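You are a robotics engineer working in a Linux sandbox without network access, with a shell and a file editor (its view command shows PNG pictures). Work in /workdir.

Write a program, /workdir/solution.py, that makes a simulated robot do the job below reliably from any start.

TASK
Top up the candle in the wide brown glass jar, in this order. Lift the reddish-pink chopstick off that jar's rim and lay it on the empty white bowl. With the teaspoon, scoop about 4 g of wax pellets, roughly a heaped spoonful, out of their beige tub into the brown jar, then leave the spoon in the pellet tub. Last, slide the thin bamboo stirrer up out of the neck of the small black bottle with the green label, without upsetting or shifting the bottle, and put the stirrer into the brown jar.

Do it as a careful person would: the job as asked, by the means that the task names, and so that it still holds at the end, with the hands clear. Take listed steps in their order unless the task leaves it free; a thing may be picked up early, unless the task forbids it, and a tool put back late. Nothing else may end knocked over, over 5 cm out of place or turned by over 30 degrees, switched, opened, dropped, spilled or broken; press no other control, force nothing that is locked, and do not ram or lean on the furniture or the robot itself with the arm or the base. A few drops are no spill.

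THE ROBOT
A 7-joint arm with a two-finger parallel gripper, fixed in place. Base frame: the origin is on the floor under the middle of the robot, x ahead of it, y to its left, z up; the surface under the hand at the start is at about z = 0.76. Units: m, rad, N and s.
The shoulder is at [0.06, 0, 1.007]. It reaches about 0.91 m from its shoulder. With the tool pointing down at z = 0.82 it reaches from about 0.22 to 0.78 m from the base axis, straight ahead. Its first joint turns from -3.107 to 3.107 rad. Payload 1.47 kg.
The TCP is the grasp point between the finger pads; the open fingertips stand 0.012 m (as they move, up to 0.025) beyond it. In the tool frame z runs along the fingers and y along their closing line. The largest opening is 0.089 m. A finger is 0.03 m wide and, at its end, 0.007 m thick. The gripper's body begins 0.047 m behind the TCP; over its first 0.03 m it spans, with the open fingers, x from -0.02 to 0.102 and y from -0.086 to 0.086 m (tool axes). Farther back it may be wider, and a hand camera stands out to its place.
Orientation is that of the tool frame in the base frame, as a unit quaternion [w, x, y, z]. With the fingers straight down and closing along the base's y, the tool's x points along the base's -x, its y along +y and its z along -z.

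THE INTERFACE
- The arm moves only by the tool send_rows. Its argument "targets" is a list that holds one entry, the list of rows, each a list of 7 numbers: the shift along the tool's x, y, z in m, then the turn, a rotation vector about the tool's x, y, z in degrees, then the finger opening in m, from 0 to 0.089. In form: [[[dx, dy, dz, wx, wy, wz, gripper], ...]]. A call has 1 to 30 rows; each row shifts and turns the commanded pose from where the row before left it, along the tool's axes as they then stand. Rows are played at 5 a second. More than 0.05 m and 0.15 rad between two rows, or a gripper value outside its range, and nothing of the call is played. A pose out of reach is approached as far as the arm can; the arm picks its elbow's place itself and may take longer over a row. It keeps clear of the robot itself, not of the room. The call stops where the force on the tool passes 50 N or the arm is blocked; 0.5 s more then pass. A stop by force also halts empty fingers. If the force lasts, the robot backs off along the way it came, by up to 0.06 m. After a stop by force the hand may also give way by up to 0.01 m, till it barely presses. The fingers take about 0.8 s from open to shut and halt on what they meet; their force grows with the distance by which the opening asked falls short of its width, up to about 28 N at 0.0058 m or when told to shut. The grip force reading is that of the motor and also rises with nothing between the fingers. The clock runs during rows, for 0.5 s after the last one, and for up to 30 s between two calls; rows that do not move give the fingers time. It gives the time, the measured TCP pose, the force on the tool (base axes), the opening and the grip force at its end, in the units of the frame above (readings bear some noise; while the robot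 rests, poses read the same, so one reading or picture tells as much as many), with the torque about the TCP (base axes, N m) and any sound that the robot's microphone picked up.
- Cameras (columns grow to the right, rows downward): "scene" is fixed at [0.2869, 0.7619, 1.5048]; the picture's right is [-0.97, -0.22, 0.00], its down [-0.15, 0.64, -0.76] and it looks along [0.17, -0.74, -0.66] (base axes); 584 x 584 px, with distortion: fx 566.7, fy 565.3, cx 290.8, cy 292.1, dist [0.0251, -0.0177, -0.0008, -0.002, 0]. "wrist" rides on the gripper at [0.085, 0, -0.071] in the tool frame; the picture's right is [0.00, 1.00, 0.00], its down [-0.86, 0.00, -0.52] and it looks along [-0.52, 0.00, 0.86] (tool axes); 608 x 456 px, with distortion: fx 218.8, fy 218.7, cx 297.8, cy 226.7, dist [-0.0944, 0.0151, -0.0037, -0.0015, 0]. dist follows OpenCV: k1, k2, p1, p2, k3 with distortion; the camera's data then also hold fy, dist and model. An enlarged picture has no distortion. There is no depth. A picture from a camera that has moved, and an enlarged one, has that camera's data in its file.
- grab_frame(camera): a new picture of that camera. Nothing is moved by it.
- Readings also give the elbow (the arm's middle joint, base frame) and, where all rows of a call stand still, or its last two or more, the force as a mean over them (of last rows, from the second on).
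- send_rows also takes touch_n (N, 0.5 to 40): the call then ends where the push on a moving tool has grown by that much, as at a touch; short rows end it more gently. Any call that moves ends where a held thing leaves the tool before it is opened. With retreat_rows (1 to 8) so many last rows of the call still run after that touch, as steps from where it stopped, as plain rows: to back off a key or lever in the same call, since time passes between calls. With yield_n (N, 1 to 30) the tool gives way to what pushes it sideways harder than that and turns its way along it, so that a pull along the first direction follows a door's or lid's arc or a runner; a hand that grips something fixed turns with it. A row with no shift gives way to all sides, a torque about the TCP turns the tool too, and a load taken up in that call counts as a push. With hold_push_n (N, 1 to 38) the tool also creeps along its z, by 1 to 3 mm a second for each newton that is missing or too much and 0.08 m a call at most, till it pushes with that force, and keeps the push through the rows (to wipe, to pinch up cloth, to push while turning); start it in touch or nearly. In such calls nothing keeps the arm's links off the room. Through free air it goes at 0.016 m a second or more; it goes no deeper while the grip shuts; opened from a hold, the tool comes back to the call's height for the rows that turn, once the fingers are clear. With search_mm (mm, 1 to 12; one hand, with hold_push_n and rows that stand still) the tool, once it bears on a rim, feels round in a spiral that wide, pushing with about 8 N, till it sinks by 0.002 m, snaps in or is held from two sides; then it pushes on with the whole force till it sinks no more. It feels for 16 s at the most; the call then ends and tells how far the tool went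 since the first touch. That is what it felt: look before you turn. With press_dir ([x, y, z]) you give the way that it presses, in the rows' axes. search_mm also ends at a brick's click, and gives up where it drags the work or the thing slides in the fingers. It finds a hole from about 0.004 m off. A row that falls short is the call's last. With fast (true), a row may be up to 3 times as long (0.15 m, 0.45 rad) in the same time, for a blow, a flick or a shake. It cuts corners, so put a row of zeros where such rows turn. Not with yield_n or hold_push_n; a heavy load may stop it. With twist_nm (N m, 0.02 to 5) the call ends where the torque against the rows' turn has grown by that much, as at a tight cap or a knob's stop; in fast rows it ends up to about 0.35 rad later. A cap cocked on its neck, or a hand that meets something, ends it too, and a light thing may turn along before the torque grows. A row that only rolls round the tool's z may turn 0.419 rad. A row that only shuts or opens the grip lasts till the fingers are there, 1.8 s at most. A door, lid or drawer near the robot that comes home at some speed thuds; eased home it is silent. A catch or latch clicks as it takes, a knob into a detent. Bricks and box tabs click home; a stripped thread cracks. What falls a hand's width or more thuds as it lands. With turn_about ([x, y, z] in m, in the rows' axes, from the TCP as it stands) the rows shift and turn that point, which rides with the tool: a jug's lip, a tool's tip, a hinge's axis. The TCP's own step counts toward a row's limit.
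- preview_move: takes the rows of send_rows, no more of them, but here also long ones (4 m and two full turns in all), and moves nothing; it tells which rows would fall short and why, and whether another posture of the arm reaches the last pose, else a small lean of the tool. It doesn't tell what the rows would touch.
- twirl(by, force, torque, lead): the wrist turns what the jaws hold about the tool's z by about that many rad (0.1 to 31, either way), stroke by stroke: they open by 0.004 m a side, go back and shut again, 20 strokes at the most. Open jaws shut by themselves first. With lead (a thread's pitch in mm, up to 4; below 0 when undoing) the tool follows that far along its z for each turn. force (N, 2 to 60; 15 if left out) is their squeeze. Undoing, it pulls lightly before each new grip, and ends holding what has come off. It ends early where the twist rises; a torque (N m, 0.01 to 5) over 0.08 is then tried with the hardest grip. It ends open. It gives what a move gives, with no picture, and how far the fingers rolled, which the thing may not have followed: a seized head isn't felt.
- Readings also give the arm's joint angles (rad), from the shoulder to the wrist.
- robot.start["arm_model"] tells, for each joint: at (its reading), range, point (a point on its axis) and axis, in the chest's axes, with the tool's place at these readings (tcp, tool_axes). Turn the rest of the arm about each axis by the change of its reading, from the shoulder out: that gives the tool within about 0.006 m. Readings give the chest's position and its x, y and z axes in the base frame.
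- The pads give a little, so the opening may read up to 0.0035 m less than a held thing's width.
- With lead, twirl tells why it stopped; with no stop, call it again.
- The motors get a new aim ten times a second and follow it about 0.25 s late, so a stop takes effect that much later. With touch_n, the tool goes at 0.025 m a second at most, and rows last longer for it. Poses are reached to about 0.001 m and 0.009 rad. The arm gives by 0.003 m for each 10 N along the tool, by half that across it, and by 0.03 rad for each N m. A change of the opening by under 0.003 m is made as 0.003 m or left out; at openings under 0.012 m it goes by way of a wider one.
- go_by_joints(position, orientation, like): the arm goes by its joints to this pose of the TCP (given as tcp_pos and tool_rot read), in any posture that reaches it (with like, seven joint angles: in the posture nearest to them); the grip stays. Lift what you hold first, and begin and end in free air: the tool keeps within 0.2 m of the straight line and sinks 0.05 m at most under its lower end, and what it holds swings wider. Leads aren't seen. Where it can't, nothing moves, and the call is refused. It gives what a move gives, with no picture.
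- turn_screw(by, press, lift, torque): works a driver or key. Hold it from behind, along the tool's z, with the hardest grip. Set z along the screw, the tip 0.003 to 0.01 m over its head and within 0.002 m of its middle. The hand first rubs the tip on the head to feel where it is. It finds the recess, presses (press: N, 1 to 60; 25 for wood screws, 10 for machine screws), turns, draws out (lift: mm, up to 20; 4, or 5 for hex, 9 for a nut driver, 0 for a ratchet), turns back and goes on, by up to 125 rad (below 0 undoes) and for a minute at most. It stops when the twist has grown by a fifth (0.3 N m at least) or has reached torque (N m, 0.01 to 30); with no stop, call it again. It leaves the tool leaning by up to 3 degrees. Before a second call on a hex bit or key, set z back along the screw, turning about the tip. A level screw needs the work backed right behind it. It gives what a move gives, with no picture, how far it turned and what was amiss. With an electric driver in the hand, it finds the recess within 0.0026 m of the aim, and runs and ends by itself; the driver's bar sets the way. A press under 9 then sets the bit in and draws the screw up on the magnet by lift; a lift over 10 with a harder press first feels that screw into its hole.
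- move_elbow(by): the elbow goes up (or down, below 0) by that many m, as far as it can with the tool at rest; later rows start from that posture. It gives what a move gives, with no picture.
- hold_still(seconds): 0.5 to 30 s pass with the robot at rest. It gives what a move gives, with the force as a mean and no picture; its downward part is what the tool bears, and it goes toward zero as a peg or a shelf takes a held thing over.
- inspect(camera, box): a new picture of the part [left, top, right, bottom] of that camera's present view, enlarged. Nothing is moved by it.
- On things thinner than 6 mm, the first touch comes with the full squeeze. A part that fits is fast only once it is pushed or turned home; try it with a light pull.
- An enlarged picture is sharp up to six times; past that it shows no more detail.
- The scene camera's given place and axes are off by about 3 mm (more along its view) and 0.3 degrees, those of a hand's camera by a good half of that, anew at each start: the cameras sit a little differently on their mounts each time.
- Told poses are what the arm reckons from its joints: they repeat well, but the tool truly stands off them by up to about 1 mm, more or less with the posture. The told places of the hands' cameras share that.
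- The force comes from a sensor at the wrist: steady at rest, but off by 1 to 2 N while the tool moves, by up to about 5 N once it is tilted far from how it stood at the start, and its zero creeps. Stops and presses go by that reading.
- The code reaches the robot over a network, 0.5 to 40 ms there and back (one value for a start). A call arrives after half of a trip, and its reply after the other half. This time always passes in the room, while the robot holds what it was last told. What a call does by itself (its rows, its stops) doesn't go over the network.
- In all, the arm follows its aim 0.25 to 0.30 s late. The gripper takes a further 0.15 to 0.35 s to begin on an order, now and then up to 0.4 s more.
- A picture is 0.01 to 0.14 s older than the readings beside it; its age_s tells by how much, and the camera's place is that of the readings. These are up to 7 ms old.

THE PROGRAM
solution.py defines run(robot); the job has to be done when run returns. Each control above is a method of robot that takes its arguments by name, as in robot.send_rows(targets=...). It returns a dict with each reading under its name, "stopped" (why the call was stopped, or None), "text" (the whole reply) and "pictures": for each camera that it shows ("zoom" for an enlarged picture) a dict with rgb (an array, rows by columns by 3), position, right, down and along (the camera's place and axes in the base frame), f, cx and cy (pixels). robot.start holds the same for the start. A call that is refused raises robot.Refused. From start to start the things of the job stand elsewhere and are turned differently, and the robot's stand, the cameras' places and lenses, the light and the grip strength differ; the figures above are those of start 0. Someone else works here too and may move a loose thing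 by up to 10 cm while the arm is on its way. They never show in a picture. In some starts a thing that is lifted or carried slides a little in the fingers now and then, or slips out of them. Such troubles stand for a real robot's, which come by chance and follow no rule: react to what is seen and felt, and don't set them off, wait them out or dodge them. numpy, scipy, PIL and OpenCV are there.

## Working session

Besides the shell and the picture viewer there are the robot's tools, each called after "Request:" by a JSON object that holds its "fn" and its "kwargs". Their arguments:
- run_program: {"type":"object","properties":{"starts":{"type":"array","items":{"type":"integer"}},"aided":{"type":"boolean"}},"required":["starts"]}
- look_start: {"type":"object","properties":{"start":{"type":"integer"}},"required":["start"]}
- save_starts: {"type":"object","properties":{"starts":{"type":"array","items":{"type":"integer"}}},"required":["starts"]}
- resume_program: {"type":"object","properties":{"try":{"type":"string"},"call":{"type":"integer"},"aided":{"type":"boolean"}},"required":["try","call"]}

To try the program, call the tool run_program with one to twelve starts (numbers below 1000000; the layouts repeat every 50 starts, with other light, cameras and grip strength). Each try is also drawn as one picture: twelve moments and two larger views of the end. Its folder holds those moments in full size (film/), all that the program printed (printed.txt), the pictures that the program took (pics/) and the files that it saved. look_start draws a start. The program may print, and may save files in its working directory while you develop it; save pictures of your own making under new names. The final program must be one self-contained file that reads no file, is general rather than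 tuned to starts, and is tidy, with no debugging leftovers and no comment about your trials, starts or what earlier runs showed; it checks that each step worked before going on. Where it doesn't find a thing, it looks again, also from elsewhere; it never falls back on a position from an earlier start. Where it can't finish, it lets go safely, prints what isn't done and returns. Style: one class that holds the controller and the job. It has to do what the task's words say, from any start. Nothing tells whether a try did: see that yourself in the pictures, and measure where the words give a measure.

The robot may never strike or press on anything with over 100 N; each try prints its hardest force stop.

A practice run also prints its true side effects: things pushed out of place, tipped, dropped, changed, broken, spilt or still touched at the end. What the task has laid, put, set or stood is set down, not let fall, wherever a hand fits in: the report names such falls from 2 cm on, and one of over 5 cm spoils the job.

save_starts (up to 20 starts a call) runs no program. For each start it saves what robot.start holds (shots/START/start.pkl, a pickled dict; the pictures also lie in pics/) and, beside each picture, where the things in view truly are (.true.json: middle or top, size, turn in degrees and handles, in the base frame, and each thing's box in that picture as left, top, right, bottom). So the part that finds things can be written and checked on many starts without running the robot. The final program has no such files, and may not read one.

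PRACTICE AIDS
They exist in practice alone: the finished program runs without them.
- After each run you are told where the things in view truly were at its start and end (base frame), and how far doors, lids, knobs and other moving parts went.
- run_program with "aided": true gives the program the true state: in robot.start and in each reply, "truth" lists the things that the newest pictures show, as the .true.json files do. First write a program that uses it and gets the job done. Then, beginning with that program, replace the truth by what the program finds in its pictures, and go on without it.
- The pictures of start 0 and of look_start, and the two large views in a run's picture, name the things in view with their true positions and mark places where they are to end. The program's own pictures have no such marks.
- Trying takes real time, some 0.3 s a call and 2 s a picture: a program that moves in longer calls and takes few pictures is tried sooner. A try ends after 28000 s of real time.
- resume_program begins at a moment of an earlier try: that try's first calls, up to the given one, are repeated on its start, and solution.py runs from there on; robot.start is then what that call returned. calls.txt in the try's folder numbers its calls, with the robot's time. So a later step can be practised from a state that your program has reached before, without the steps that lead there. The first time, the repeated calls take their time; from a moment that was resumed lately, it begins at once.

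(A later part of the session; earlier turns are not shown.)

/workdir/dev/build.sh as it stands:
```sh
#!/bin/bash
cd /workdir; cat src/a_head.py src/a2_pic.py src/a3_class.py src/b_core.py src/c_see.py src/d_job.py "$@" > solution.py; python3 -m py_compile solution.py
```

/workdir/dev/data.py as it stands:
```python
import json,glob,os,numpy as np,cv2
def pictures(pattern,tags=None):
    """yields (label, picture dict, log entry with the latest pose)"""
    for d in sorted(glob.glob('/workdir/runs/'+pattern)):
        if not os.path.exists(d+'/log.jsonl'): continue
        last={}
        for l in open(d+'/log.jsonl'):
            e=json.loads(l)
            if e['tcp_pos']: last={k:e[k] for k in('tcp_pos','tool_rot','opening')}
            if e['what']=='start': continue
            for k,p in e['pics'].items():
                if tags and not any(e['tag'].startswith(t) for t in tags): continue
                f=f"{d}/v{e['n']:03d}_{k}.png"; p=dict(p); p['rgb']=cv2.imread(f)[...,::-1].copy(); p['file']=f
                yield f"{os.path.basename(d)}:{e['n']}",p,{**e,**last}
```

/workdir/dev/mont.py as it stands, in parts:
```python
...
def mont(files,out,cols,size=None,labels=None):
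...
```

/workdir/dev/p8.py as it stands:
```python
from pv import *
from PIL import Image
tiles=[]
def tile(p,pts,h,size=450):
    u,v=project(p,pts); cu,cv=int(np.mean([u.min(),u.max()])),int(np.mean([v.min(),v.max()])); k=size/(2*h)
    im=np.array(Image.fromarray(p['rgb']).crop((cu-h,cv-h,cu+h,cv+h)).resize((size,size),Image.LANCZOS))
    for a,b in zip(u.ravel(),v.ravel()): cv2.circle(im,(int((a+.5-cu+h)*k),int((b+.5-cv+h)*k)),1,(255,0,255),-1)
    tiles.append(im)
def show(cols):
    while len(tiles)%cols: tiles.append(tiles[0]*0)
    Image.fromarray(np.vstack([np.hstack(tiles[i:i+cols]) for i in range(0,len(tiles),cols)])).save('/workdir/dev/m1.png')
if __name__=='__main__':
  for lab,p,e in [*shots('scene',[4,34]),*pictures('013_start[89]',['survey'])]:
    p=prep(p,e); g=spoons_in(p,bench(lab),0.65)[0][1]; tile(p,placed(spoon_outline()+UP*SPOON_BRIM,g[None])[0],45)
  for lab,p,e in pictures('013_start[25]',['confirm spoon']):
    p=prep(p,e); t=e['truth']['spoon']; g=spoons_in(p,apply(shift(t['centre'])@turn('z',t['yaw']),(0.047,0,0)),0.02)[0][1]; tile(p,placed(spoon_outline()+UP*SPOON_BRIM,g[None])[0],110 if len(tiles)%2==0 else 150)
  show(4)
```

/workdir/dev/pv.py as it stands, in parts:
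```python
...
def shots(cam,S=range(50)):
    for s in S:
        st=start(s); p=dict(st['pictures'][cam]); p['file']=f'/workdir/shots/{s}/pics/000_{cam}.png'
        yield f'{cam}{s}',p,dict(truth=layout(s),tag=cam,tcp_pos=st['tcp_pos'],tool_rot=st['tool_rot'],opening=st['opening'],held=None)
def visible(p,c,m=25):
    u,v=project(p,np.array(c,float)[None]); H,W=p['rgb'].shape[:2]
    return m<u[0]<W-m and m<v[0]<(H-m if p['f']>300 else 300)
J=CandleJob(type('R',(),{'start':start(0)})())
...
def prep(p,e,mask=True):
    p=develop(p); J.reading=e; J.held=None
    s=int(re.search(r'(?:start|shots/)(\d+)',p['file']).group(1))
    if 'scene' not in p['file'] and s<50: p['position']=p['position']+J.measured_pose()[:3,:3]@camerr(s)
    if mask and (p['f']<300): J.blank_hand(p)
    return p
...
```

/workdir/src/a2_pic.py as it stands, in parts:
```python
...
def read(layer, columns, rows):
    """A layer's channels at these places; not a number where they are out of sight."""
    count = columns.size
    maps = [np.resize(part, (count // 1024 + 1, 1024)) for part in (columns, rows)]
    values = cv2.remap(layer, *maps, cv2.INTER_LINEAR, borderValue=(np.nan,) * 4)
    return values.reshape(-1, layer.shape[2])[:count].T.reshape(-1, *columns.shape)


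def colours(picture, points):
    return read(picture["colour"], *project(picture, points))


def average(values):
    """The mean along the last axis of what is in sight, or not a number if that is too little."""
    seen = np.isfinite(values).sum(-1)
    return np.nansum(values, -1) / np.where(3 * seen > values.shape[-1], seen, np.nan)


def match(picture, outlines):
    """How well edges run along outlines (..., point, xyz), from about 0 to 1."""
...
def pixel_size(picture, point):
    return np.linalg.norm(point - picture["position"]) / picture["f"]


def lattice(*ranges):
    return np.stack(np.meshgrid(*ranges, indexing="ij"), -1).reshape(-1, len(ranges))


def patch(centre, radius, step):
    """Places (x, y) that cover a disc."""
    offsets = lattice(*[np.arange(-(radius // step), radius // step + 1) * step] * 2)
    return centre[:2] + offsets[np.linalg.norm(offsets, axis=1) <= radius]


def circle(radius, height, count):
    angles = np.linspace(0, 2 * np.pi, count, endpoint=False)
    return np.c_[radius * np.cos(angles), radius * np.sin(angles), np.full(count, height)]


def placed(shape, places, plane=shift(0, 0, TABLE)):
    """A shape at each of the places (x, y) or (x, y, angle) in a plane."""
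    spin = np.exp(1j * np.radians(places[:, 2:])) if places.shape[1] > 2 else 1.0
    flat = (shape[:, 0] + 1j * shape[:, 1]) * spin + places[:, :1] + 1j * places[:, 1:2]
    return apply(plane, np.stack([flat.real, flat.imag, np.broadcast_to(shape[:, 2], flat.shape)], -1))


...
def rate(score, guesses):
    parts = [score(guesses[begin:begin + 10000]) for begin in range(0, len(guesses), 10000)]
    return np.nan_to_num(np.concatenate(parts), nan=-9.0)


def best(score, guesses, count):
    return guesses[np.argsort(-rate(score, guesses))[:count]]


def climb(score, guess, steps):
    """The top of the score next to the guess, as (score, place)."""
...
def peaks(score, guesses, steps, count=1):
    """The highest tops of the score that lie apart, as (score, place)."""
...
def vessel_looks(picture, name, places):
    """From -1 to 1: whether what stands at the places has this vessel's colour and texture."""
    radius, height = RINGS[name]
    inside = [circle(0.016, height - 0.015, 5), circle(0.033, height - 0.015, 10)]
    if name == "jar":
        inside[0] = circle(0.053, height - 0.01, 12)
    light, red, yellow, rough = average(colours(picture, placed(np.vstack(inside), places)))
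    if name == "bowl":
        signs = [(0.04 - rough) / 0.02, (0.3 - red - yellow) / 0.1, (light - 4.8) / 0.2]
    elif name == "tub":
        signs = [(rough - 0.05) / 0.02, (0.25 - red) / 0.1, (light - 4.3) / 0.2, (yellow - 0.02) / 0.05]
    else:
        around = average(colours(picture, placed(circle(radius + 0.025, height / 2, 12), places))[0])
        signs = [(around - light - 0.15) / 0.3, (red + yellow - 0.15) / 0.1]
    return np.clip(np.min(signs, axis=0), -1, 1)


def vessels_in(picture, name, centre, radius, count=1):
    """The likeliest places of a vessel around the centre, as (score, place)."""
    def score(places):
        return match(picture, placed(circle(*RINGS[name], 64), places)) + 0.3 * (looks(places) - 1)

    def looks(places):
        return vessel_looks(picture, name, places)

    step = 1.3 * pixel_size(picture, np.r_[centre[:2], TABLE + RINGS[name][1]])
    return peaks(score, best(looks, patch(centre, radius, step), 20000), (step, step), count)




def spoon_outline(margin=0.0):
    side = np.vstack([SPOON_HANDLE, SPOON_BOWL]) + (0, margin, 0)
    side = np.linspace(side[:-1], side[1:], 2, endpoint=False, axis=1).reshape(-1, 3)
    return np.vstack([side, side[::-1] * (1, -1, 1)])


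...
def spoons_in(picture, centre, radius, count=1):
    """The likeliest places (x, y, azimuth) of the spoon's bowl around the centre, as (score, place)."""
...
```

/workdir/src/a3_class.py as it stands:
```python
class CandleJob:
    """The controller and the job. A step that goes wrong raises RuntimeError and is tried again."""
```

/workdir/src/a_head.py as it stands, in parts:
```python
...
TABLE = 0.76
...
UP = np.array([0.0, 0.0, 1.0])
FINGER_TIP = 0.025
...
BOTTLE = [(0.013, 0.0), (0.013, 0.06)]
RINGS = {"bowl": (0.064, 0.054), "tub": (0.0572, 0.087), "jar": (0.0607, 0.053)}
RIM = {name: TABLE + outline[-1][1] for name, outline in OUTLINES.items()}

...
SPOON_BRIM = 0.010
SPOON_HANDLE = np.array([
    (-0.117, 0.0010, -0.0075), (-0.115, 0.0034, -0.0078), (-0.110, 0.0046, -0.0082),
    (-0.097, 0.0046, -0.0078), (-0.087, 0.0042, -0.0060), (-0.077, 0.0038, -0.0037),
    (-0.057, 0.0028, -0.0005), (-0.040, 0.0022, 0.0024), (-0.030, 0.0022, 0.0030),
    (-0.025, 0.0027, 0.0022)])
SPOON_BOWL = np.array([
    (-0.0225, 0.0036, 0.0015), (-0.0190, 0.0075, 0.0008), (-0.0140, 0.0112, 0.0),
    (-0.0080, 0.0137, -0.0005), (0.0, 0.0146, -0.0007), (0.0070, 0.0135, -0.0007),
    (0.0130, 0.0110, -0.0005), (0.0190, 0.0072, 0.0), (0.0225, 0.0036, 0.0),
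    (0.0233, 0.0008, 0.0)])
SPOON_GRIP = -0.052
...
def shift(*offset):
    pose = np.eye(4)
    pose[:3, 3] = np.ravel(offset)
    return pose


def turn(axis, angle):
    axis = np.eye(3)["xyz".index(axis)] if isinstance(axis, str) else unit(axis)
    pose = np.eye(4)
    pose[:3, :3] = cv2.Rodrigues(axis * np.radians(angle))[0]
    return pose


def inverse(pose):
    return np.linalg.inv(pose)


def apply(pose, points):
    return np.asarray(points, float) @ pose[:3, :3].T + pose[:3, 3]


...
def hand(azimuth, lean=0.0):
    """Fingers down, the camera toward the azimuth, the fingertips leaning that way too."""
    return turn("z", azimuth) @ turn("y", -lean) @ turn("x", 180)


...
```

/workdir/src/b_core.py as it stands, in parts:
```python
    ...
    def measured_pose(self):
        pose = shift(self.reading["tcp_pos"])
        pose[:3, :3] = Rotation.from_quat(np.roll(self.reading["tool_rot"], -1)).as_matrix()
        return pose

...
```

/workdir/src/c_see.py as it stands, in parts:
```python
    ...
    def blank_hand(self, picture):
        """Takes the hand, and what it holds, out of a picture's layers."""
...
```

View /workdir/dev/m1.png

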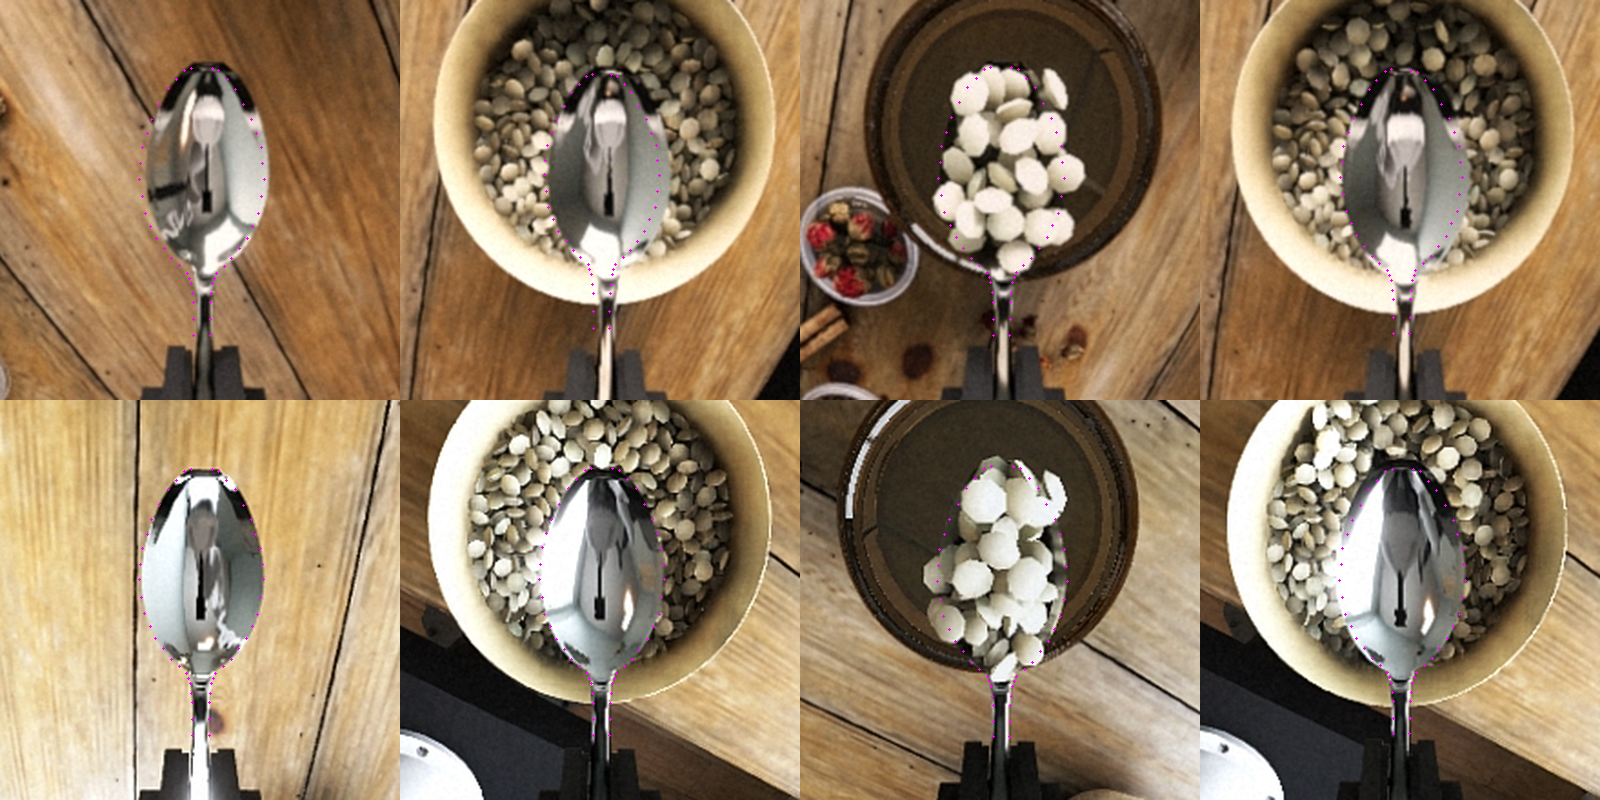

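```bash
cd /workdir; cat > dev/p16.py <<'E'
from p8 import *
P=[]
for lab,p,e in pictures('01[03]*',['confirm spoon']):
    if 'start8' in lab: continue
    q=prep(p,e); t=e['truth']['spoon']; g=spoons_in(q,apply(shift(t['centre'])@turn('z',t['yaw']),(0.047,0,0)),0.01)[0][1]; P.append([q,g])
def total(): 
    o=spoon_outline()+UP*SPOON_BRIM
    return np.mean([match(q,placed(o,g[None]))[0] for q,g in P])
print(len(P),total())
for it in range(3):
    for A in (SPOON_BOWL,SPOON_HANDLE):
        for i in range(len(A)):
            for ax in ((1,0) if (A is SPOON_BOWL and i>=8) or (A is SPOON_HANDLE and i<2) else (1,)):
                v0=A[i,ax]; R=[]
                for d in np.arange(-0.0008,0.00081,0.0002): A[i,ax]=v0+d; R.append((total(),v0+d))
                A[i,ax]=max(R)[1]
    o=spoon_outline()+UP*SPOON_BRIM
    for x in P: x[1]=climb(lambda g:match(x[0],placed(o,g)),x[1],(0.0005,0.0005,0.3))[1]
    print(total())
print(SPOON_HANDLE.round(4).tolist()); print(SPOON_BOWL.round(4).tolist())
E
OMP_NUM_THREADS=1 python3 dev/p16.py
```

```text
20 0.5626241207122802
0.5890590868498149
0.589543080329895
0.5897658511211998
[[-0.1162, 0.0006, -0.0075], [-0.1152, 0.0038, -0.0078], [-0.11, 0.0048, -0.0082], [-0.097, 0.0044, -0.0078], [-0.087, 0.0044, -0.006], [-0.077, 0.0038, -0.0037], [-0.057, 0.0028, -0.0005], [-0.04, 0.0022, 0.0024], [-0.03, 0.0026, 0.003], [-0.025, 0.0027, 0.0022]]
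[[-0.0225, 0.0034, 0.0015], [-0.019, 0.0079, 0.0008], [-0.014, 0.0114, 0.0], [-0.008, 0.0137, -0.0005], [0.0, 0.0144, -0.0007], [0.007, 0.0135, -0.0007], [0.013, 0.011, -0.0005], [0.019, 0.0078, 0.0], [0.0225, 0.004, 0.0], [0.0233, 0.001, 0.0]]
```

```bash
cd /workdir; python3 - <<'E'
s=open('src/a_head.py').read()
s=s.replace("(-0.0225, 0.0036, 0.0015), (-0.0190, 0.0075, 0.0008), (-0.0140, 0.0112, 0.0)","(-0.0225, 0.0034, 0.0015), (-0.0190, 0.0079, 0.0008), (-0.0140, 0.0114, 0.0)")
s=s.replace("(0.0, 0.0146, -0.0007)","(0.0, 0.0144, -0.0007)").replace("(0.0190, 0.0072, 0.0), (0.0225, 0.0036, 0.0),\n    (0.0233, 0.0008, 0.0)","(0.0190, 0.0078, 0.0), (0.0225, 0.0040, 0.0),\n    (0.0233, 0.0010, 0.0)")
open('src/a_head.py','w').write(s)
s=open('src/a2_pic.py').read()
s=s.replace('''def spoon_outline(margin=0.0):
    side = np.vstack([SPOON_HANDLE, SPOON_BOWL]) + (0, margin, 0)
    side = np.linspace(side[:-1], side[1:], 2, endpoint=False, axis=1).reshape(-1, 3)
''','''def spoon_outline(begin=0, fineness=2):
    side = np.vstack([SPOON_HANDLE[begin:], SPOON_BOWL])
    side = np.linspace(side[:-1], side[1:], fineness, endpoint=False, axis=1).reshape(-1, 3)
''')
open('src/a2_pic.py','w').write(s)
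E
cat > dev/p15.py <<'E'
from p8 import *
HOLD=shift(0,0,0.0005)@shift(-0.064,0,0.016*np.sin(np.radians(5))-SPOON_BRIM)@hand(0,5)@shift(0,0,-FINGER_TIP)
for d in sorted(glob.glob('/workdir/runs/01[03]*')):
  out=[]
  for lab,p,e in pictures(os.path.basename(d),['hold spoon']):
    q=prep(p,e); T=J.measured_pose()
    pivot=shift(-0.064,0,0)@turn('x',90); o=spoon_outline(7,4); shape=apply(inverse(pivot),o); plane=T@inverse(HOLD)@pivot
    sc=lambda g: match(q,placed(shape,g*(1,0,1),plane)+g[:,1,None,None]*plane[:3,2])
    v,(sl,sd,pi)=peaks(sc,lattice(np.arange(-.012,.0121,.001),np.arange(-.002,.0021,.0005),np.arange(-20,21,2)),(0.0005,0.0003,1))[0]
    S=T@inverse(HOLD)@pivot@shift(sl,0,sd)@turn('z',pi)@inverse(pivot); t=e['truth']['spoon']
    out.append(f"v{v:.2f} s{sl*1000:.1f} y{sd*1000:.1f} p{pi:.0f}/{t['tilt']}")
  print(d[-8:],' | '.join(out))
E
OMP_NUM_THREADS=1 python3 dev/p15.py
```

```text
0_start0 v0.63 s-0.5 y-0.2 p0/0 | v0.38 s-0.1 y-0.2 p-2/0 | v0.41 s-0.6 y0.5 p6/4 | v0.32 s-0.9 y0.4 p3/4
0_start1 v0.51 s-0.6 y1.0 p1/0 | v0.32 s-0.8 y0.5 p-0/0 | v0.34 s-1.3 y0.1 p7/5 | v0.33 s-1.3 y0.0 p6/5
0_start7 v0.52 s0.3 y0.8 p-1/0 | v0.42 s1.1 y1.1 p-12/11 | v0.33 s0.8 y1.5 p-4/7 | v0.42 s0.7 y0.6 p-8/9
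_start16 v0.52 s0.1 y-0.1 p-1/0 | v0.34 s-0.7 y-0.6 p-0/0 | v0.37 s-0.9 y-0.4 p3/3 | v0.34 s-1.1 y-0.2 p3/3
3_start2 v0.52 s0.8 y1.4 p0/2 | v0.37 s0.6 y1.7 p-1/2 | v0.24 s8.6 y0.5 p20/4 | v0.34 s0.4 y1.1 p4/3
3_start3 v0.53 s-0.1 y0.3 p-1/0 | v0.45 s-0.4 y-0.0 p0/0 | v0.33 s-0.2 y-0.1 p6/5 | v0.45 s-0.9 y-0.5 p6/4
3_start4 v0.52 s-0.2 y0.1 p0/0 | v0.33 s0.4 y-0.2 p-2/0 | v0.35 s0.4 y-0.4 p7/6 | v0.32 s-0.2 y-0.5 p5/5
3_start5 v0.64 s1.5 y0.5 p0/0 | v0.32 s1.4 y0.5 p-1/0 | v0.36 s0.8 y0.1 p8/5 | v0.29 s1.1 y-0.1 p5/5
3_start6 v0.64 s0.1 y-0.5 p0/0 | v0.32 s0.3 y-0.7 p-2/0 | v0.27 s-2.7 y-0.9 p4/2 | v0.38 s-0.2 y-0.9 p2/2
3_start8 v0.48 s1.1 y1.6 p-3/13 | v0.26 s1.4 y-0.3 p-20/16 | v0.32 s9.4 y-2.2 p23/87 | v0.29 s9.1 y-1.2 p20/88
3_start9 v0.58 s0.3 y1.8 p1/0 | v0.31 s0.8 y1.8 p-0/0 | v0.27 s-0.5 y1.1 p2/3 | v0.31 s0.4 y1.6 p3/2 | v0.31 s0.1 y2.0 p3/3
```

```bash
cd /workdir; cat > dev/p17.py <<'E'
from p8 import *
HOLD=shift(0,0,0.0005)@shift(-0.064,0,0.016*np.sin(np.radians(5))-SPOON_BRIM)@hand(0,5)@shift(0,0,-FINGER_TIP)
pts=np.c_[patch(np.zeros(2),0.011,0.0012)*(1.6,1),]; pts=np.c_[pts,np.zeros(len(pts))]
for d in sorted(glob.glob('/workdir/runs/01[03]*')):
  out=[]
  for lab,p,e in pictures(os.path.basename(d),['hold spoon','load']):
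    q=prep(p,e); S=J.measured_pose()@inverse(HOLD); c=colours(q,apply(S,pts))
    out.append(f"{e['tag'][0]} r{np.mean(c[3]):.3f} y{np.median(c[2]):.2f} m{np.median(c[3]):.3f}")
    if e['tag']=='load': tile(q,apply(S,spoon_outline(9)),110,228)
  print(d[-8:],' | '.join(out))
show(8)
E
OMP_NUM_THREADS=1 python3 dev/p17.py
```

```text
0_start0 h r0.039 y0.05 m0.025 | h r0.044 y0.05 m0.029 | l rnan ynan mnan | h r0.082 y0.11 m0.075 | l rnan ynan mnan | h r0.048 y0.05 m0.040
0_start1 h r0.059 y0.06 m0.050 | h r0.046 y0.07 m0.025 | l rnan ynan mnan | h r0.109 y0.17 m0.101 | l rnan ynan mnan | h r0.049 y0.07 m0.031
0_start7 h r0.041 y-0.01 m0.027 | h r0.040 y-0.01 m0.031 | l rnan ynan mnan | h r0.101 y0.11 m0.093 | l rnan ynan mnan | h r0.039 y-0.01 m0.030
_start16 h r0.049 y0.06 m0.034 | h r0.050 y0.05 m0.029 | l r0.045 y0.10 m0.026 | h r0.098 y0.11 m0.085 | l r0.019 y0.02 m0.009 | h r0.051 y0.05 m0.029
3_start2 h r0.057 y0.06 m0.047 | h r0.043 y0.06 m0.030 | l r0.046 y0.12 m0.025 | h r0.097 y0.12 m0.086 | l r0.015 y0.05 m0.009 | h r0.048 y0.07 m0.030
3_start3 h r0.052 y0.02 m0.034 | h r0.044 y0.00 m0.032 | l r0.042 y0.08 m0.026 | h r0.088 y0.07 m0.075 | l r0.016 y-0.00 m0.010 | h r0.049 y0.00 m0.033
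3_start4 h r0.048 y-0.02 m0.036 | h r0.036 y-0.01 m0.019 | l r0.033 y0.02 m0.016 | h r0.066 y0.03 m0.057 | l r0.014 y-0.03 m0.006 | h r0.041 y-0.01 m0.020
3_start5 h r0.037 y0.03 m0.024 | h r0.029 y0.04 m0.017 | l r0.031 y0.05 m0.014 | h r0.064 y0.08 m0.048 | l r0.011 y0.02 m0.005 | h r0.037 y0.04 m0.018
3_start6 h r0.052 y0.04 m0.037 | h r0.042 y0.05 m0.022 | l r0.051 y0.07 m0.026 | h r0.100 y0.07 m0.079 | l r0.016 y0.03 m0.006 | h r0.047 y0.04 m0.023
3_start8 h r0.042 y-0.01 m0.030 | h r0.034 y0.01 m0.022 | l r0.072 y0.10 m0.059 | h r0.039 y0.18 m0.023 | l r0.019 y0.22 m0.012 | h r0.096 y0.10 m0.097
3_start9 h r0.051 y0.08 m0.033 | h r0.049 y0.08 m0.030 | l r0.041 y0.11 m0.019 | h r0.085 y0.11 m0.067 | l r0.016 y0.05 m0.007 | h r0.051 y0.08 m0.031 | h r0.051 y0.08 m0.033
```

View /workdir/dev/m1.png

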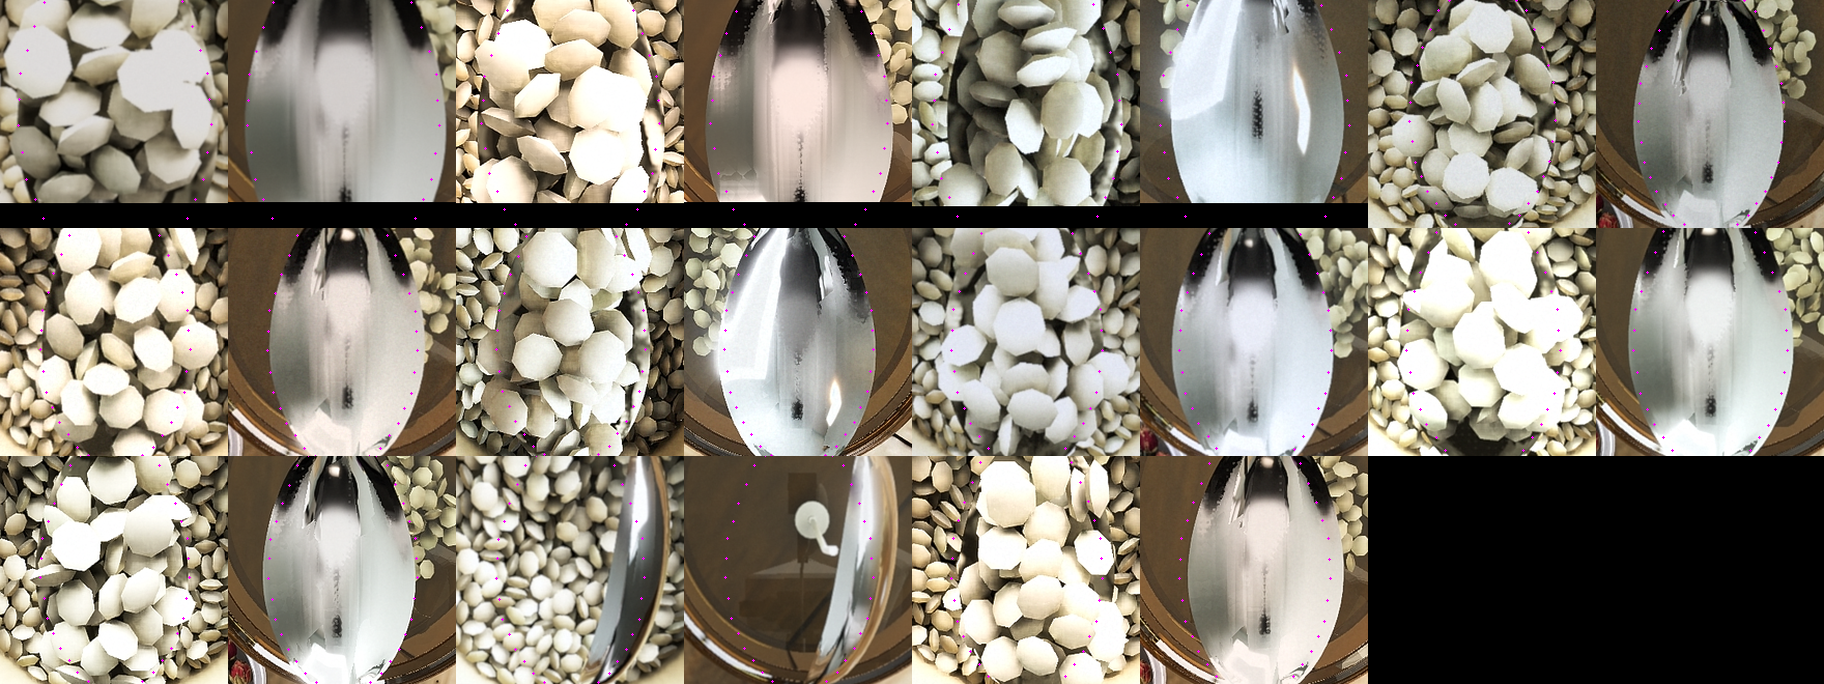

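```bash
cd /workdir
cat > dev/p18.py <<'E'
from pv import *
import collections
G=collections.defaultdict(list); R=np.arange(0.044,0.066,0.0005); Z=np.arange(0.0,0.086,0.002)
for lab,p,e in [*pictures('013*',['find jar','hold spoon','hold stirrer','find bowl','survey']),*shots('scene',range(0,50,5))]:
    if 'jar' not in e['truth']: continue
    q=prep(p,e); c=np.array(e['truth']['jar']['centre'])
    if not visible(q,c+UP*0.02,20): continue
    k=e['tag']
    if k=='hold spoon' and np.linalg.norm(q['position'][:2]-c[:2])>0.07: continue
    if k=='hold stirrer' and np.linalg.norm(np.array(e['tcp_pos'][:2])-c[:2])>0.12: continue
    rings=np.array([[circle(r,z,64) for r in R] for z in Z])+(c[0],c[1],TABLE)
    G[k].append(match(q,rings))
for k,v in G.items():
    m=np.mean(v,0); out=[]
    for _ in range(4):
        i,j=np.unravel_index(m.argmax(),m.shape); out.append(f"r{R[j]:.4f} z{Z[i]:.3f} {m[i,j]:.2f}(min {np.min(v,0)[i,j]:.2f})"); m[max(0,i-6):i+7,max(0,j-5):j+6]=0
    print(k,len(v),' | '.join(out))
E
OMP_NUM_THREADS=1 python3 dev/p18.py; python3 - <<'E'
import sys; sys.path.insert(0,'/workdir/dev')
from data import *; from mont import mont
L=[(l,p['file'],e['tag']) for l,p,e in pictures('013_start[23]',['hold stirrer','hold chop','confirm chop'])]
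L=[L[i] for i in (0,1,3,4,5,6,7,13)]
mont([x[1] for x in L],'/workdir/dev/m1.png',4,456,[x[0]+x[2] for x in L])
E
```

```text
survey 6 r0.0605 z0.004 0.37(min 0.27) | r0.0475 z0.082 0.33(min 0.28) | r0.0605 z0.054 0.32(min 0.23) | r0.0575 z0.000 0.32(min 0.22)
find bowl 16 r0.0605 z0.056 0.40(min 0.25) | r0.0610 z0.002 0.37(min 0.27) | r0.0480 z0.082 0.31(min 0.21) | r0.0575 z0.050 0.30(min 0.17)
find jar 33 r0.0610 z0.054 0.52(min 0.33) | r0.0580 z0.068 0.51(min 0.34) | r0.0640 z0.040 0.51(min 0.31) | r0.0550 z0.082 0.49(min 0.32)
hold spoon 8 r0.0650 z0.042 0.52(min 0.33) | r0.0615 z0.052 0.47(min 0.29) | r0.0595 z0.000 0.43(min 0.27) | r0.0485 z0.082 0.41(min 0.31)
hold stirrer 8 r0.0625 z0.052 0.39(min 0.24) | r0.0620 z0.000 0.30(min 0.19) | r0.0595 z0.060 0.30(min 0.12) | r0.0605 z0.038 0.29(min 0.12)
scene 10 r0.0605 z0.004 0.20(min 0.04) | r0.0480 z0.082 0.20(min -0.01) | r0.0570 z0.000 0.20(min 0.07) | r0.0635 z0.010 0.18(min 0.05)
```

View /workdir/dev/m1.png

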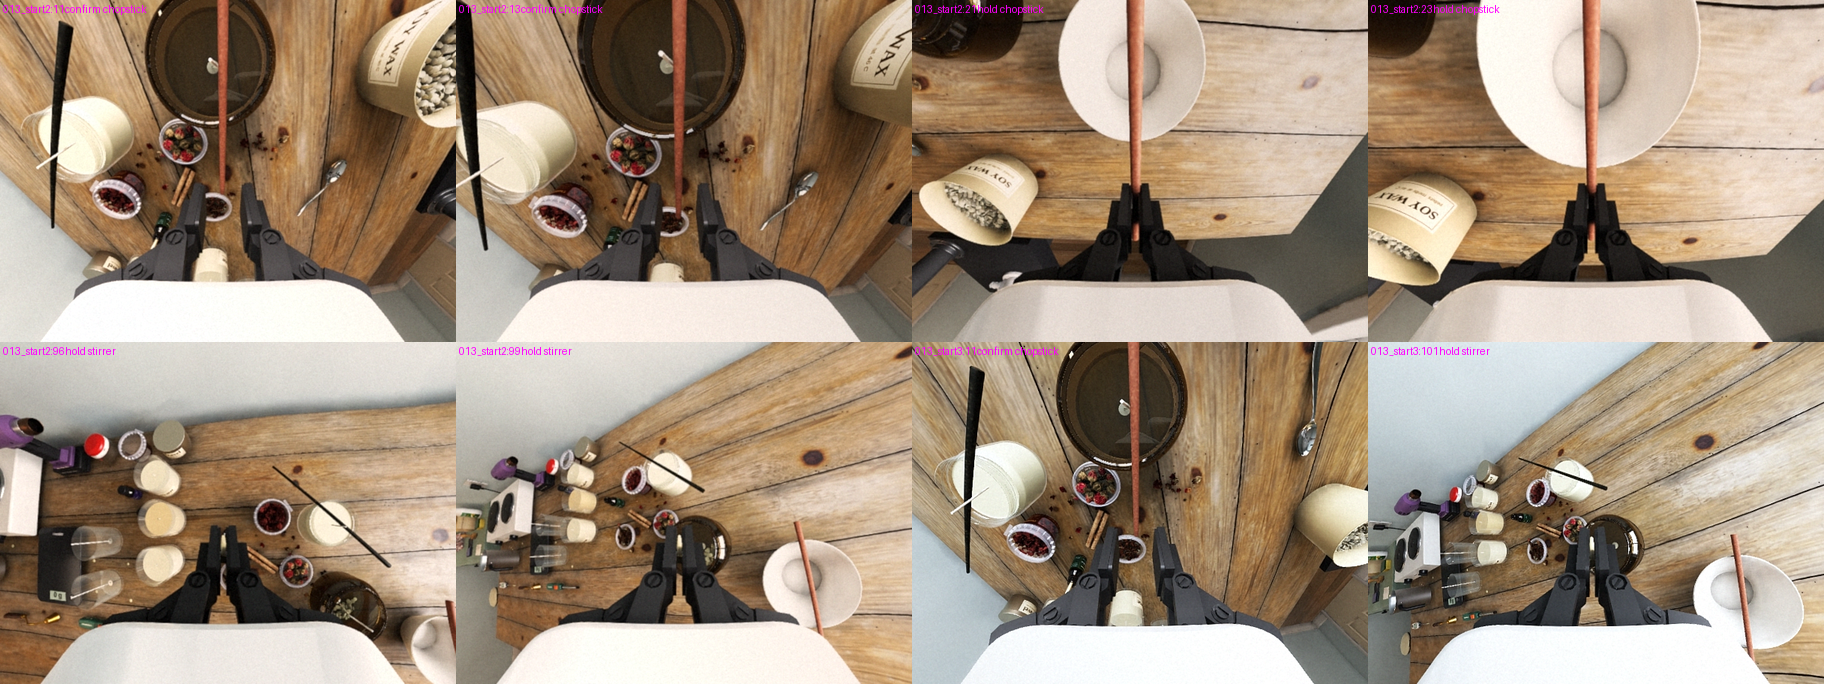

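```bash
cd /workdir; python3 - <<'E'
s=open('src/a_head.py').read()
s=s.replace('''RINGS = {"bowl": (0.064, 0.054), "tub": (0.0572, 0.087), "jar": (0.0607, 0.053)}
''','''RINGS = {"bowl": [(0.064, 0.054)], "tub": [(0.0572, 0.087)],
         "jar": [(0.0612, 0.054), (0.0607, 0.003), (0.0618, 0.048), (0.049, 0.081)]}
''')
open('src/a_head.py','w').write(s)
s=open('src/a2_pic.py').read()
s=s.replace('''    radius, height = RINGS[name]
    inside = [circle(0.016, height - 0.015, 5), circle(0.033, height - 0.015, 10)]
    if name == "jar":
        inside[0] = circle(0.053, height - 0.01, 12)
    light, red, yellow, rough = average(colours(picture, placed(np.vstack(inside), places)))
''','''    radius, height = RINGS[name][0]
    inside = np.vstack([circle(0.016, height - 0.015, 5), circle(0.033, height - 0.015, 10)])
    if name == "jar":
        inside = circle(0.054, height - 0.015, 16)
    light, red, yellow, rough = average(colours(picture, placed(inside, places)))
''')
s=s.replace('''def vessels_in(''','''def silhouette(picture, name, places):
    """For each direction, the point of a vessel's rings that shows farthest out."""
    rings = np.array([placed(circle(*ring, 64), places) for ring in RINGS[name]])
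    sight = rings - picture["position"]
    outward = (sight * circle(1, 0, 64)).sum(-1) / -sight[..., 2]
    return np.take_along_axis(rings, outward.argmax(0)[None, ..., None], 0)[0]


def vessels_in(''')
s=s.replace("match(picture, placed(circle(*RINGS[name], 64), places))","match(picture, silhouette(picture, name, places))")
s=s.replace("np.r_[centre[:2], TABLE + RINGS[name][1]])\n    return peaks(score, best(looks, patch(centre, radius, step), 20000)","np.r_[centre[:2], RIM[name]])\n    return peaks(score, best(looks, patch(centre, radius, step), 10000)")
open('src/a2_pic.py','w').write(s)
E
cat > dev/p19.py <<'E'
from pv import *
import collections
S=collections.defaultdict(list); t0=time.time()
for lab,p,e in pictures('01[03]*',['find bowl','find tub','find jar','find spoon','hold']):
    q=prep(p,e)
    if e['held']=='chopstick':
        J.held='chopstick'; J.hold=shift(0.178,0,0)@hand(180)@shift(0,0,-0.015); J.blank_hand(q)
    for n in RINGS:
        c=np.array(e['truth'].get(n,{'centre':[9,9,0]})['centre']); cam=q['position']
        if e['tag']=='find '+n: key='true '+n; c0=c; R=0.2
        elif e['tag'].startswith('find'): key='other '+n; c0=np.array(e['truth'][e['tag'][5:]]['centre']); R=0.2
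        elif np.linalg.norm(np.array(e['tcp_pos'][:2])-c[:2])<0.105 and (n,e['held']) in (('bowl','chopstick'),('jar','stirrer'),('jar','spoon'),('tub','spoon')): key=e['tag']+' '+n; c0=c; R=0.13
        else: continue
        tops=vessels_in(q,n,c0,R,3)
        good=[(v,g) for v,g in tops if np.linalg.norm(g-c[:2])<0.008]; bad=[v for v,g in tops if np.linalg.norm(g-c[:2])>0.04]
        S[key].append([good[0][0] if good else -1,max(bad,default=-1),np.linalg.norm(tops[0][1]-c[:2])*1000])
for k in sorted(S): a=np.array(S[k]); print(k,len(a),'true',np.percentile(a[:,0],[0,10,50]).round(2),'false',np.percentile(a[:,1],[50,90,100]).round(2),'err',np.percentile(a[:,2],[50,90,100]).round(1))
print(time.time()-t0)
E
OMP_NUM_THREADS=1 python3 dev/p3.py a > dev/o7.txt &
OMP_NUM_THREADS=1 python3 dev/p19.py; wait; sed 's/np.float64//g' dev/o7.txt
```

```text
hold chopstick bowl 22 true [-1.   -1.    0.61] false [0.18 0.22 0.29] err [ 1.2 43.6 45.7]
hold spoon jar 11 true [0.31 0.41 0.63] false [-1. -1. -1.] err [0.7 2.  5.1]
hold spoon tub 23 true [0.57 0.62 0.66] false [-1. -1. -1.] err [0.9 1.1 1.8]
hold stirrer jar 8 true [0.15 0.33 0.43] false [0.19 0.24 0.24] err [ 2.3 11.4 20.9]
other bowl 81 true [-1. -1. -1.] false [0.14 0.26 0.28] err [ 42.2 378.2 590.9]
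other jar 57 true [-1. -1. -1.] false [0.14 0.46 0.63] err [229.1 377.1 566.6]
other tub 80 true [-1. -1. -1.] false [0.07 0.19 0.24] err [297.2 476.8 532.6]
true bowl 22 true [0.44 0.57 0.67] false [0.17 0.21 0.26] err [0.8 1.9 3.1]
true jar 46 true [0.4  0.53 0.68] false [-1.   -1.    0.18] err [1.1 1.9 2.8]
true tub 23 true [0.51 0.58 0.63] false [-1. -1. -1.] err [0.9 1.8 2.2]
88.1306984424591
miss scene0 bowl [((0.21), [-0.07, -0.23]), ((0.18), [-0.08, -0.23]), ((0.17), [-0.28, -0.22])]
miss scene2 bowl [((0.19), [0.21, -0.2]), ((0.18), [0.21, 0.21]), ((0.18), [0.21, -0.09])]
miss scene14 bowl [((0.19), [0.25, 0.27]), ((0.17), [0.25, 0.15]), ((0.15), [0.27, 0.27])]
miss scene20 bowl [((0.24), [-0.39, 0.66]), ((0.21), [0.18, -0.27]), ((0.18), [0.16, -0.29])]
miss scene22 bowl [((0.17), [0.34, 0.01]), ((0.16), [0.35, -0.04]), ((0.14), [0.34, 0.39])]
miss scene24 bowl [((0.2), [0.25, -0.26]), ((0.18), [0.25, 0.16]), ((0.17), [0.25, -0.15])]
miss scene30 bowl [((0.28), [-0.63, 0.17]), ((0.18), [-0.54, 0.25]), ((0.17), [0.52, 0.22])]
miss scene36 bowl [((0.2), [0.15, -0.2]), ((0.18), [0.04, -0.2]), ((0.18), [0.02, -0.01])]
miss scene44 bowl [((0.27), [-0.55, -0.21]), ((0.24), [-0.52, -0.24]), ((0.23), [-0.6, -0.25])]
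miss 013_start6:4 bowl [((0.17), [-0.25, -0.22]), ((0.16), [-0.64, 0.49]), ((0.16), [-0.67, 0.49])]
('bowl', 'scen') 25 true [-1.   -1.    0.47] false [0.22 0.36 0.44]
('bowl', 'surv') 6 true [-1.   -0.24  0.65] false [0.3  0.39 0.43]
('jar', 'scen') 25 true [0.44 0.47 0.57] false [0.21 0.31 0.32]
('jar', 'surv') 5 true [0.44 0.48 0.57] false [0.23 0.25 0.26]
('tub', 'scen') 25 true [0.48 0.51 0.57] false [0.27 0.34 0.44]
('tub', 'surv') 8 true [0.55 0.56 0.58] false [0.17 0.27 0.32]
48.36737537384033
```

```bash
cd /workdir; python3 - <<'E'
s=open('src/a2_pic.py').read()
a=s.index('def silhouette'); b=s.index('def spoon_outline')
s=s[:a]+'''def silhouette(picture, name, places, count):
    """For each direction, the point of a vessel's rings that shows farthest out."""
    rings = np.array([placed(circle(*ring, count), places) for ring in RINGS[name]])
    sight = rings - picture["position"]
    outward = (sight * circle(1, 0, count)).sum(-1) / -sight[..., 2]
    return np.take_along_axis(rings, outward.argmax(0)[None, ..., None], 0)[0]


def vessels_in(picture, name, centre, radius, count=1):
    """The likeliest places of a vessel around the centre, as (score, place)."""
    def looks(places):
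        return vessel_looks(picture, name, places)

    def score(places, points=64):
        return match(picture, silhouette(picture, name, places, points)) + 0.3 * (looks(places) - 1)

    step = max(0.001, 1.3 * pixel_size(picture, np.r_[centre[:2], RIM[name]]))
    guesses = patch(centre, radius, step)
    guesses = np.vstack([guesses[rate(looks, guesses) > 0], centre[:2]])
    return peaks(score, best(lambda places: score(places, 16), guesses, 2000), (step, step), count)


'''+s[b:]
open('src/a2_pic.py','w').write(s)
s=open('dev/p19.py').read()
s=s.replace("        S[key].append","        if max(bad,default=0)>0.38: print(lab,e['tag'],n,c,[(round(float(v),2),g.round(3)) for v,g in tops[:1]])\n        S[key].append")
open('dev/p19.py','w').write(s)
E
OMP_NUM_THREADS=1 python3 dev/p3.py a > dev/o7.txt &
OMP_NUM_THREADS=1 python3 dev/p19.py; wait; sed 's/np.float64//g' dev/o7.txt
```

```text
010_start0:31 find tub jar [ 0.609 -0.057  0.817] [(0.38, array([0.419, 0.099]))]
010_start0:73 find tub jar [ 0.609 -0.057  0.817] [(0.39, array([0.42 , 0.104]))]
010_start1:31 find tub jar [0.307 0.709 0.817] [(0.62, array([0.426, 0.4  ]))]
010_start1:73 find tub jar [0.307 0.709 0.817] [(0.63, array([0.425, 0.399]))]
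010_start7:35 find tub jar [ 0.609 -0.357  0.817] [(0.6, array([ 0.401, -0.304]))]
010_start7:77 find tub jar [ 0.609 -0.357  0.817] [(0.49, array([ 0.406, -0.309]))]
013_start16:34 find tub jar [ 0.659 -0.307  0.817] [(0.42, array([ 0.398, -0.311]))]
013_start16:76 find tub jar [ 0.659 -0.307  0.817] [(0.45, array([ 0.403, -0.315]))]
013_start5:76 find tub jar [0.257 0.659 0.817] [(0.48, array([0.452, 0.42 ]))]
013_start6:81 find tub jar [ 0.609 -0.257  0.817] [(0.42, array([ 0.349, -0.371]))]
013_start8:38 find spoon jar [0.609 0.043 0.817] [(0.51, array([ 0.388, -0.17 ]))]
013_start8:98 find tub jar [0.609 0.043 0.817] [(0.41, array([ 0.393, -0.157]))]
hold chopstick bowl 22 true [0.47 0.55 0.62] false [0.18 0.23 0.29] err [0.8 1.3 1.6]
hold spoon jar 11 true [0.41 0.44 0.63] false [-1. -1. -1.] err [0.7 1.9 2.1]
hold spoon tub 23 true [0.57 0.62 0.66] false [-1. -1. -1.] err [0.9 1.1 1.2]
hold stirrer jar 8 true [0.15 0.33 0.43] false [0.19 0.24 0.24] err [ 2.3 11.4 20.9]
other bowl 81 true [-1. -1. -1.] false [0.14 0.26 0.28] err [ 42.2 401.4 590.9]
other jar 57 true [-1. -1. -1.] false [0.14 0.46 0.63] err [229.1 377.1 566.6]
other tub 80 true [-1. -1. -1.] false [0.08 0.21 0.24] err [311.8 476.8 532.6]
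true bowl 22 true [0.44 0.57 0.67] false [0.17 0.21 0.26] err [0.8 1.9 3.1]
true jar 46 true [0.4  0.53 0.68] false [-1.   -1.    0.18] err [1.1 1.9 2.8]
true tub 23 true [0.51 0.58 0.63] false [-1. -1. -1.] err [0.9 1.8 2.2]
58.940205097198486
('bowl', 'scen') 25 true [0.34 0.44 0.56] false [0.28 0.36 0.44]
('bowl', 'surv') 6 true [0.51 0.55 0.65] false [0.3  0.39 0.43]
('jar', 'scen') 25 true [0.44 0.47 0.57] false [0.21 0.31 0.32]
('jar', 'surv') 5 true [0.44 0.48 0.57] false [0.23 0.25 0.26]
('tub', 'scen') 25 true [0.48 0.51 0.57] false [0.27 0.34 0.44]
('tub', 'surv') 8 true [0.55 0.56 0.58] false [0.17 0.27 0.32]
45.08772873878479
```

```bash
cd /workdir; cat > dev/p20.py <<'E'
from pv import *
import collections
S=collections.defaultdict(list)
for lab,p,e in [*pictures('01[03]*',['find tub','find jar','survey','hold']),*shots('scene',range(0,50,2))]:
    q=prep(p,e)
    for n in ('jar','tub'):
        if n not in e['truth']: continue
        c=np.array(e['truth'][n]['centre'])
        if not visible(q,c,30): continue
        i=colours(q,placed(circle(0.054,0.039,16),c[None,:2]))[:,0]; a=colours(q,placed(circle(0.086,0.027,12),c[None,:2]))[:,0]
        S[n,e['tag'][:4]].append([np.nanmean(i[0]),np.nanmean(a[0])-np.nanmean(i[0]),np.nanmean(i[1]),np.nanmean(i[2]),np.nanmean(i[3])])
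for k in sorted(S): print(k,len(S[k]),np.nanpercentile(S[k],[0,10,50,90,100],axis=0).T.round(2).tolist()[:2])
E
OMP_NUM_THREADS=1 python3 dev/p20.py
```

```text
('jar', 'find') 58 [[3.8, 4.01, 4.19, 4.35, 4.47], [0.2, 0.29, 0.47, 0.62, 0.71]]
('jar', 'hold') 44 [[3.62, 3.76, 4.24, 4.43, 4.56], [0.17, 0.3, 0.51, 0.75, 1.05]]
('jar', 'scen') 25 [[3.81, 3.88, 4.12, 4.49, 4.57], [0.06, 0.38, 0.6, 1.01, 1.13]]
('jar', 'surv') 5 [[3.9, 3.92, 4.01, 4.14, 4.18], [0.26, 0.35, 0.54, 0.77, 0.88]]
('tub', 'find') 46 [[4.27, 4.41, 4.74, 5.02, 5.34], [-0.5, -0.08, 0.17, 0.36, 0.5]]
('tub', 'hold') 34 [[4.35, 4.38, 4.63, 4.99, 5.31], [-0.48, -0.31, 0.32, 0.53, 0.61]]
('tub', 'scen') 25 [[4.56, 4.63, 4.92, 5.28, 5.55], [-0.39, -0.26, -0.09, 0.16, 0.26]]
('tub', 'surv') 8 [[4.65, 4.66, 4.87, 4.98, 5.0], [-0.37, -0.26, 0.02, 0.24, 0.38]]
```

```bash
cd /workdir; sed -i 's/circle(0.054,0.039,16)/circle(0.057,0.058,16)/' dev/p20.py; sed -i "s/^for lab,p,e in .*/for lab,p,e in [*pictures('01[03]*',['find tub','find jar','survey','hold']),*shots('scene',range(0,50,2))]:/" dev/p20.py; OMP_NUM_THREADS=1 python3 dev/p20.py
```

```text
('jar', 'find') 58 [[3.78, 3.86, 4.01, 4.17, 4.37], [0.22, 0.37, 0.69, 0.8, 0.88]]
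('jar', 'hold') 44 [[3.76, 3.84, 4.01, 4.47, 5.49], [-0.66, 0.31, 0.67, 0.85, 0.9]]
('jar', 'scen') 25 [[3.9, 3.97, 4.2, 4.42, 4.59], [0.04, 0.29, 0.62, 0.84, 0.88]]
('jar', 'surv') 5 [[3.86, 3.91, 4.0, 4.2, 4.21], [0.26, 0.32, 0.53, 0.75, 0.85]]
('tub', 'find') 46 [[4.7, 4.76, 4.95, 5.19, 5.32], [-0.5, -0.4, -0.12, 0.11, 0.24]]
('tub', 'hold') 34 [[4.74, 4.8, 4.94, 5.14, 5.21], [-0.53, -0.27, -0.09, 0.09, 0.15]]
('tub', 'scen') 25 [[4.6, 4.63, 4.97, 5.33, 5.57], [-0.42, -0.37, -0.16, 0.14, 0.19]]
('tub', 'surv') 8 [[4.7, 4.77, 4.94, 5.13, 5.13], [-0.51, -0.38, -0.11, 0.21, 0.24]]
```

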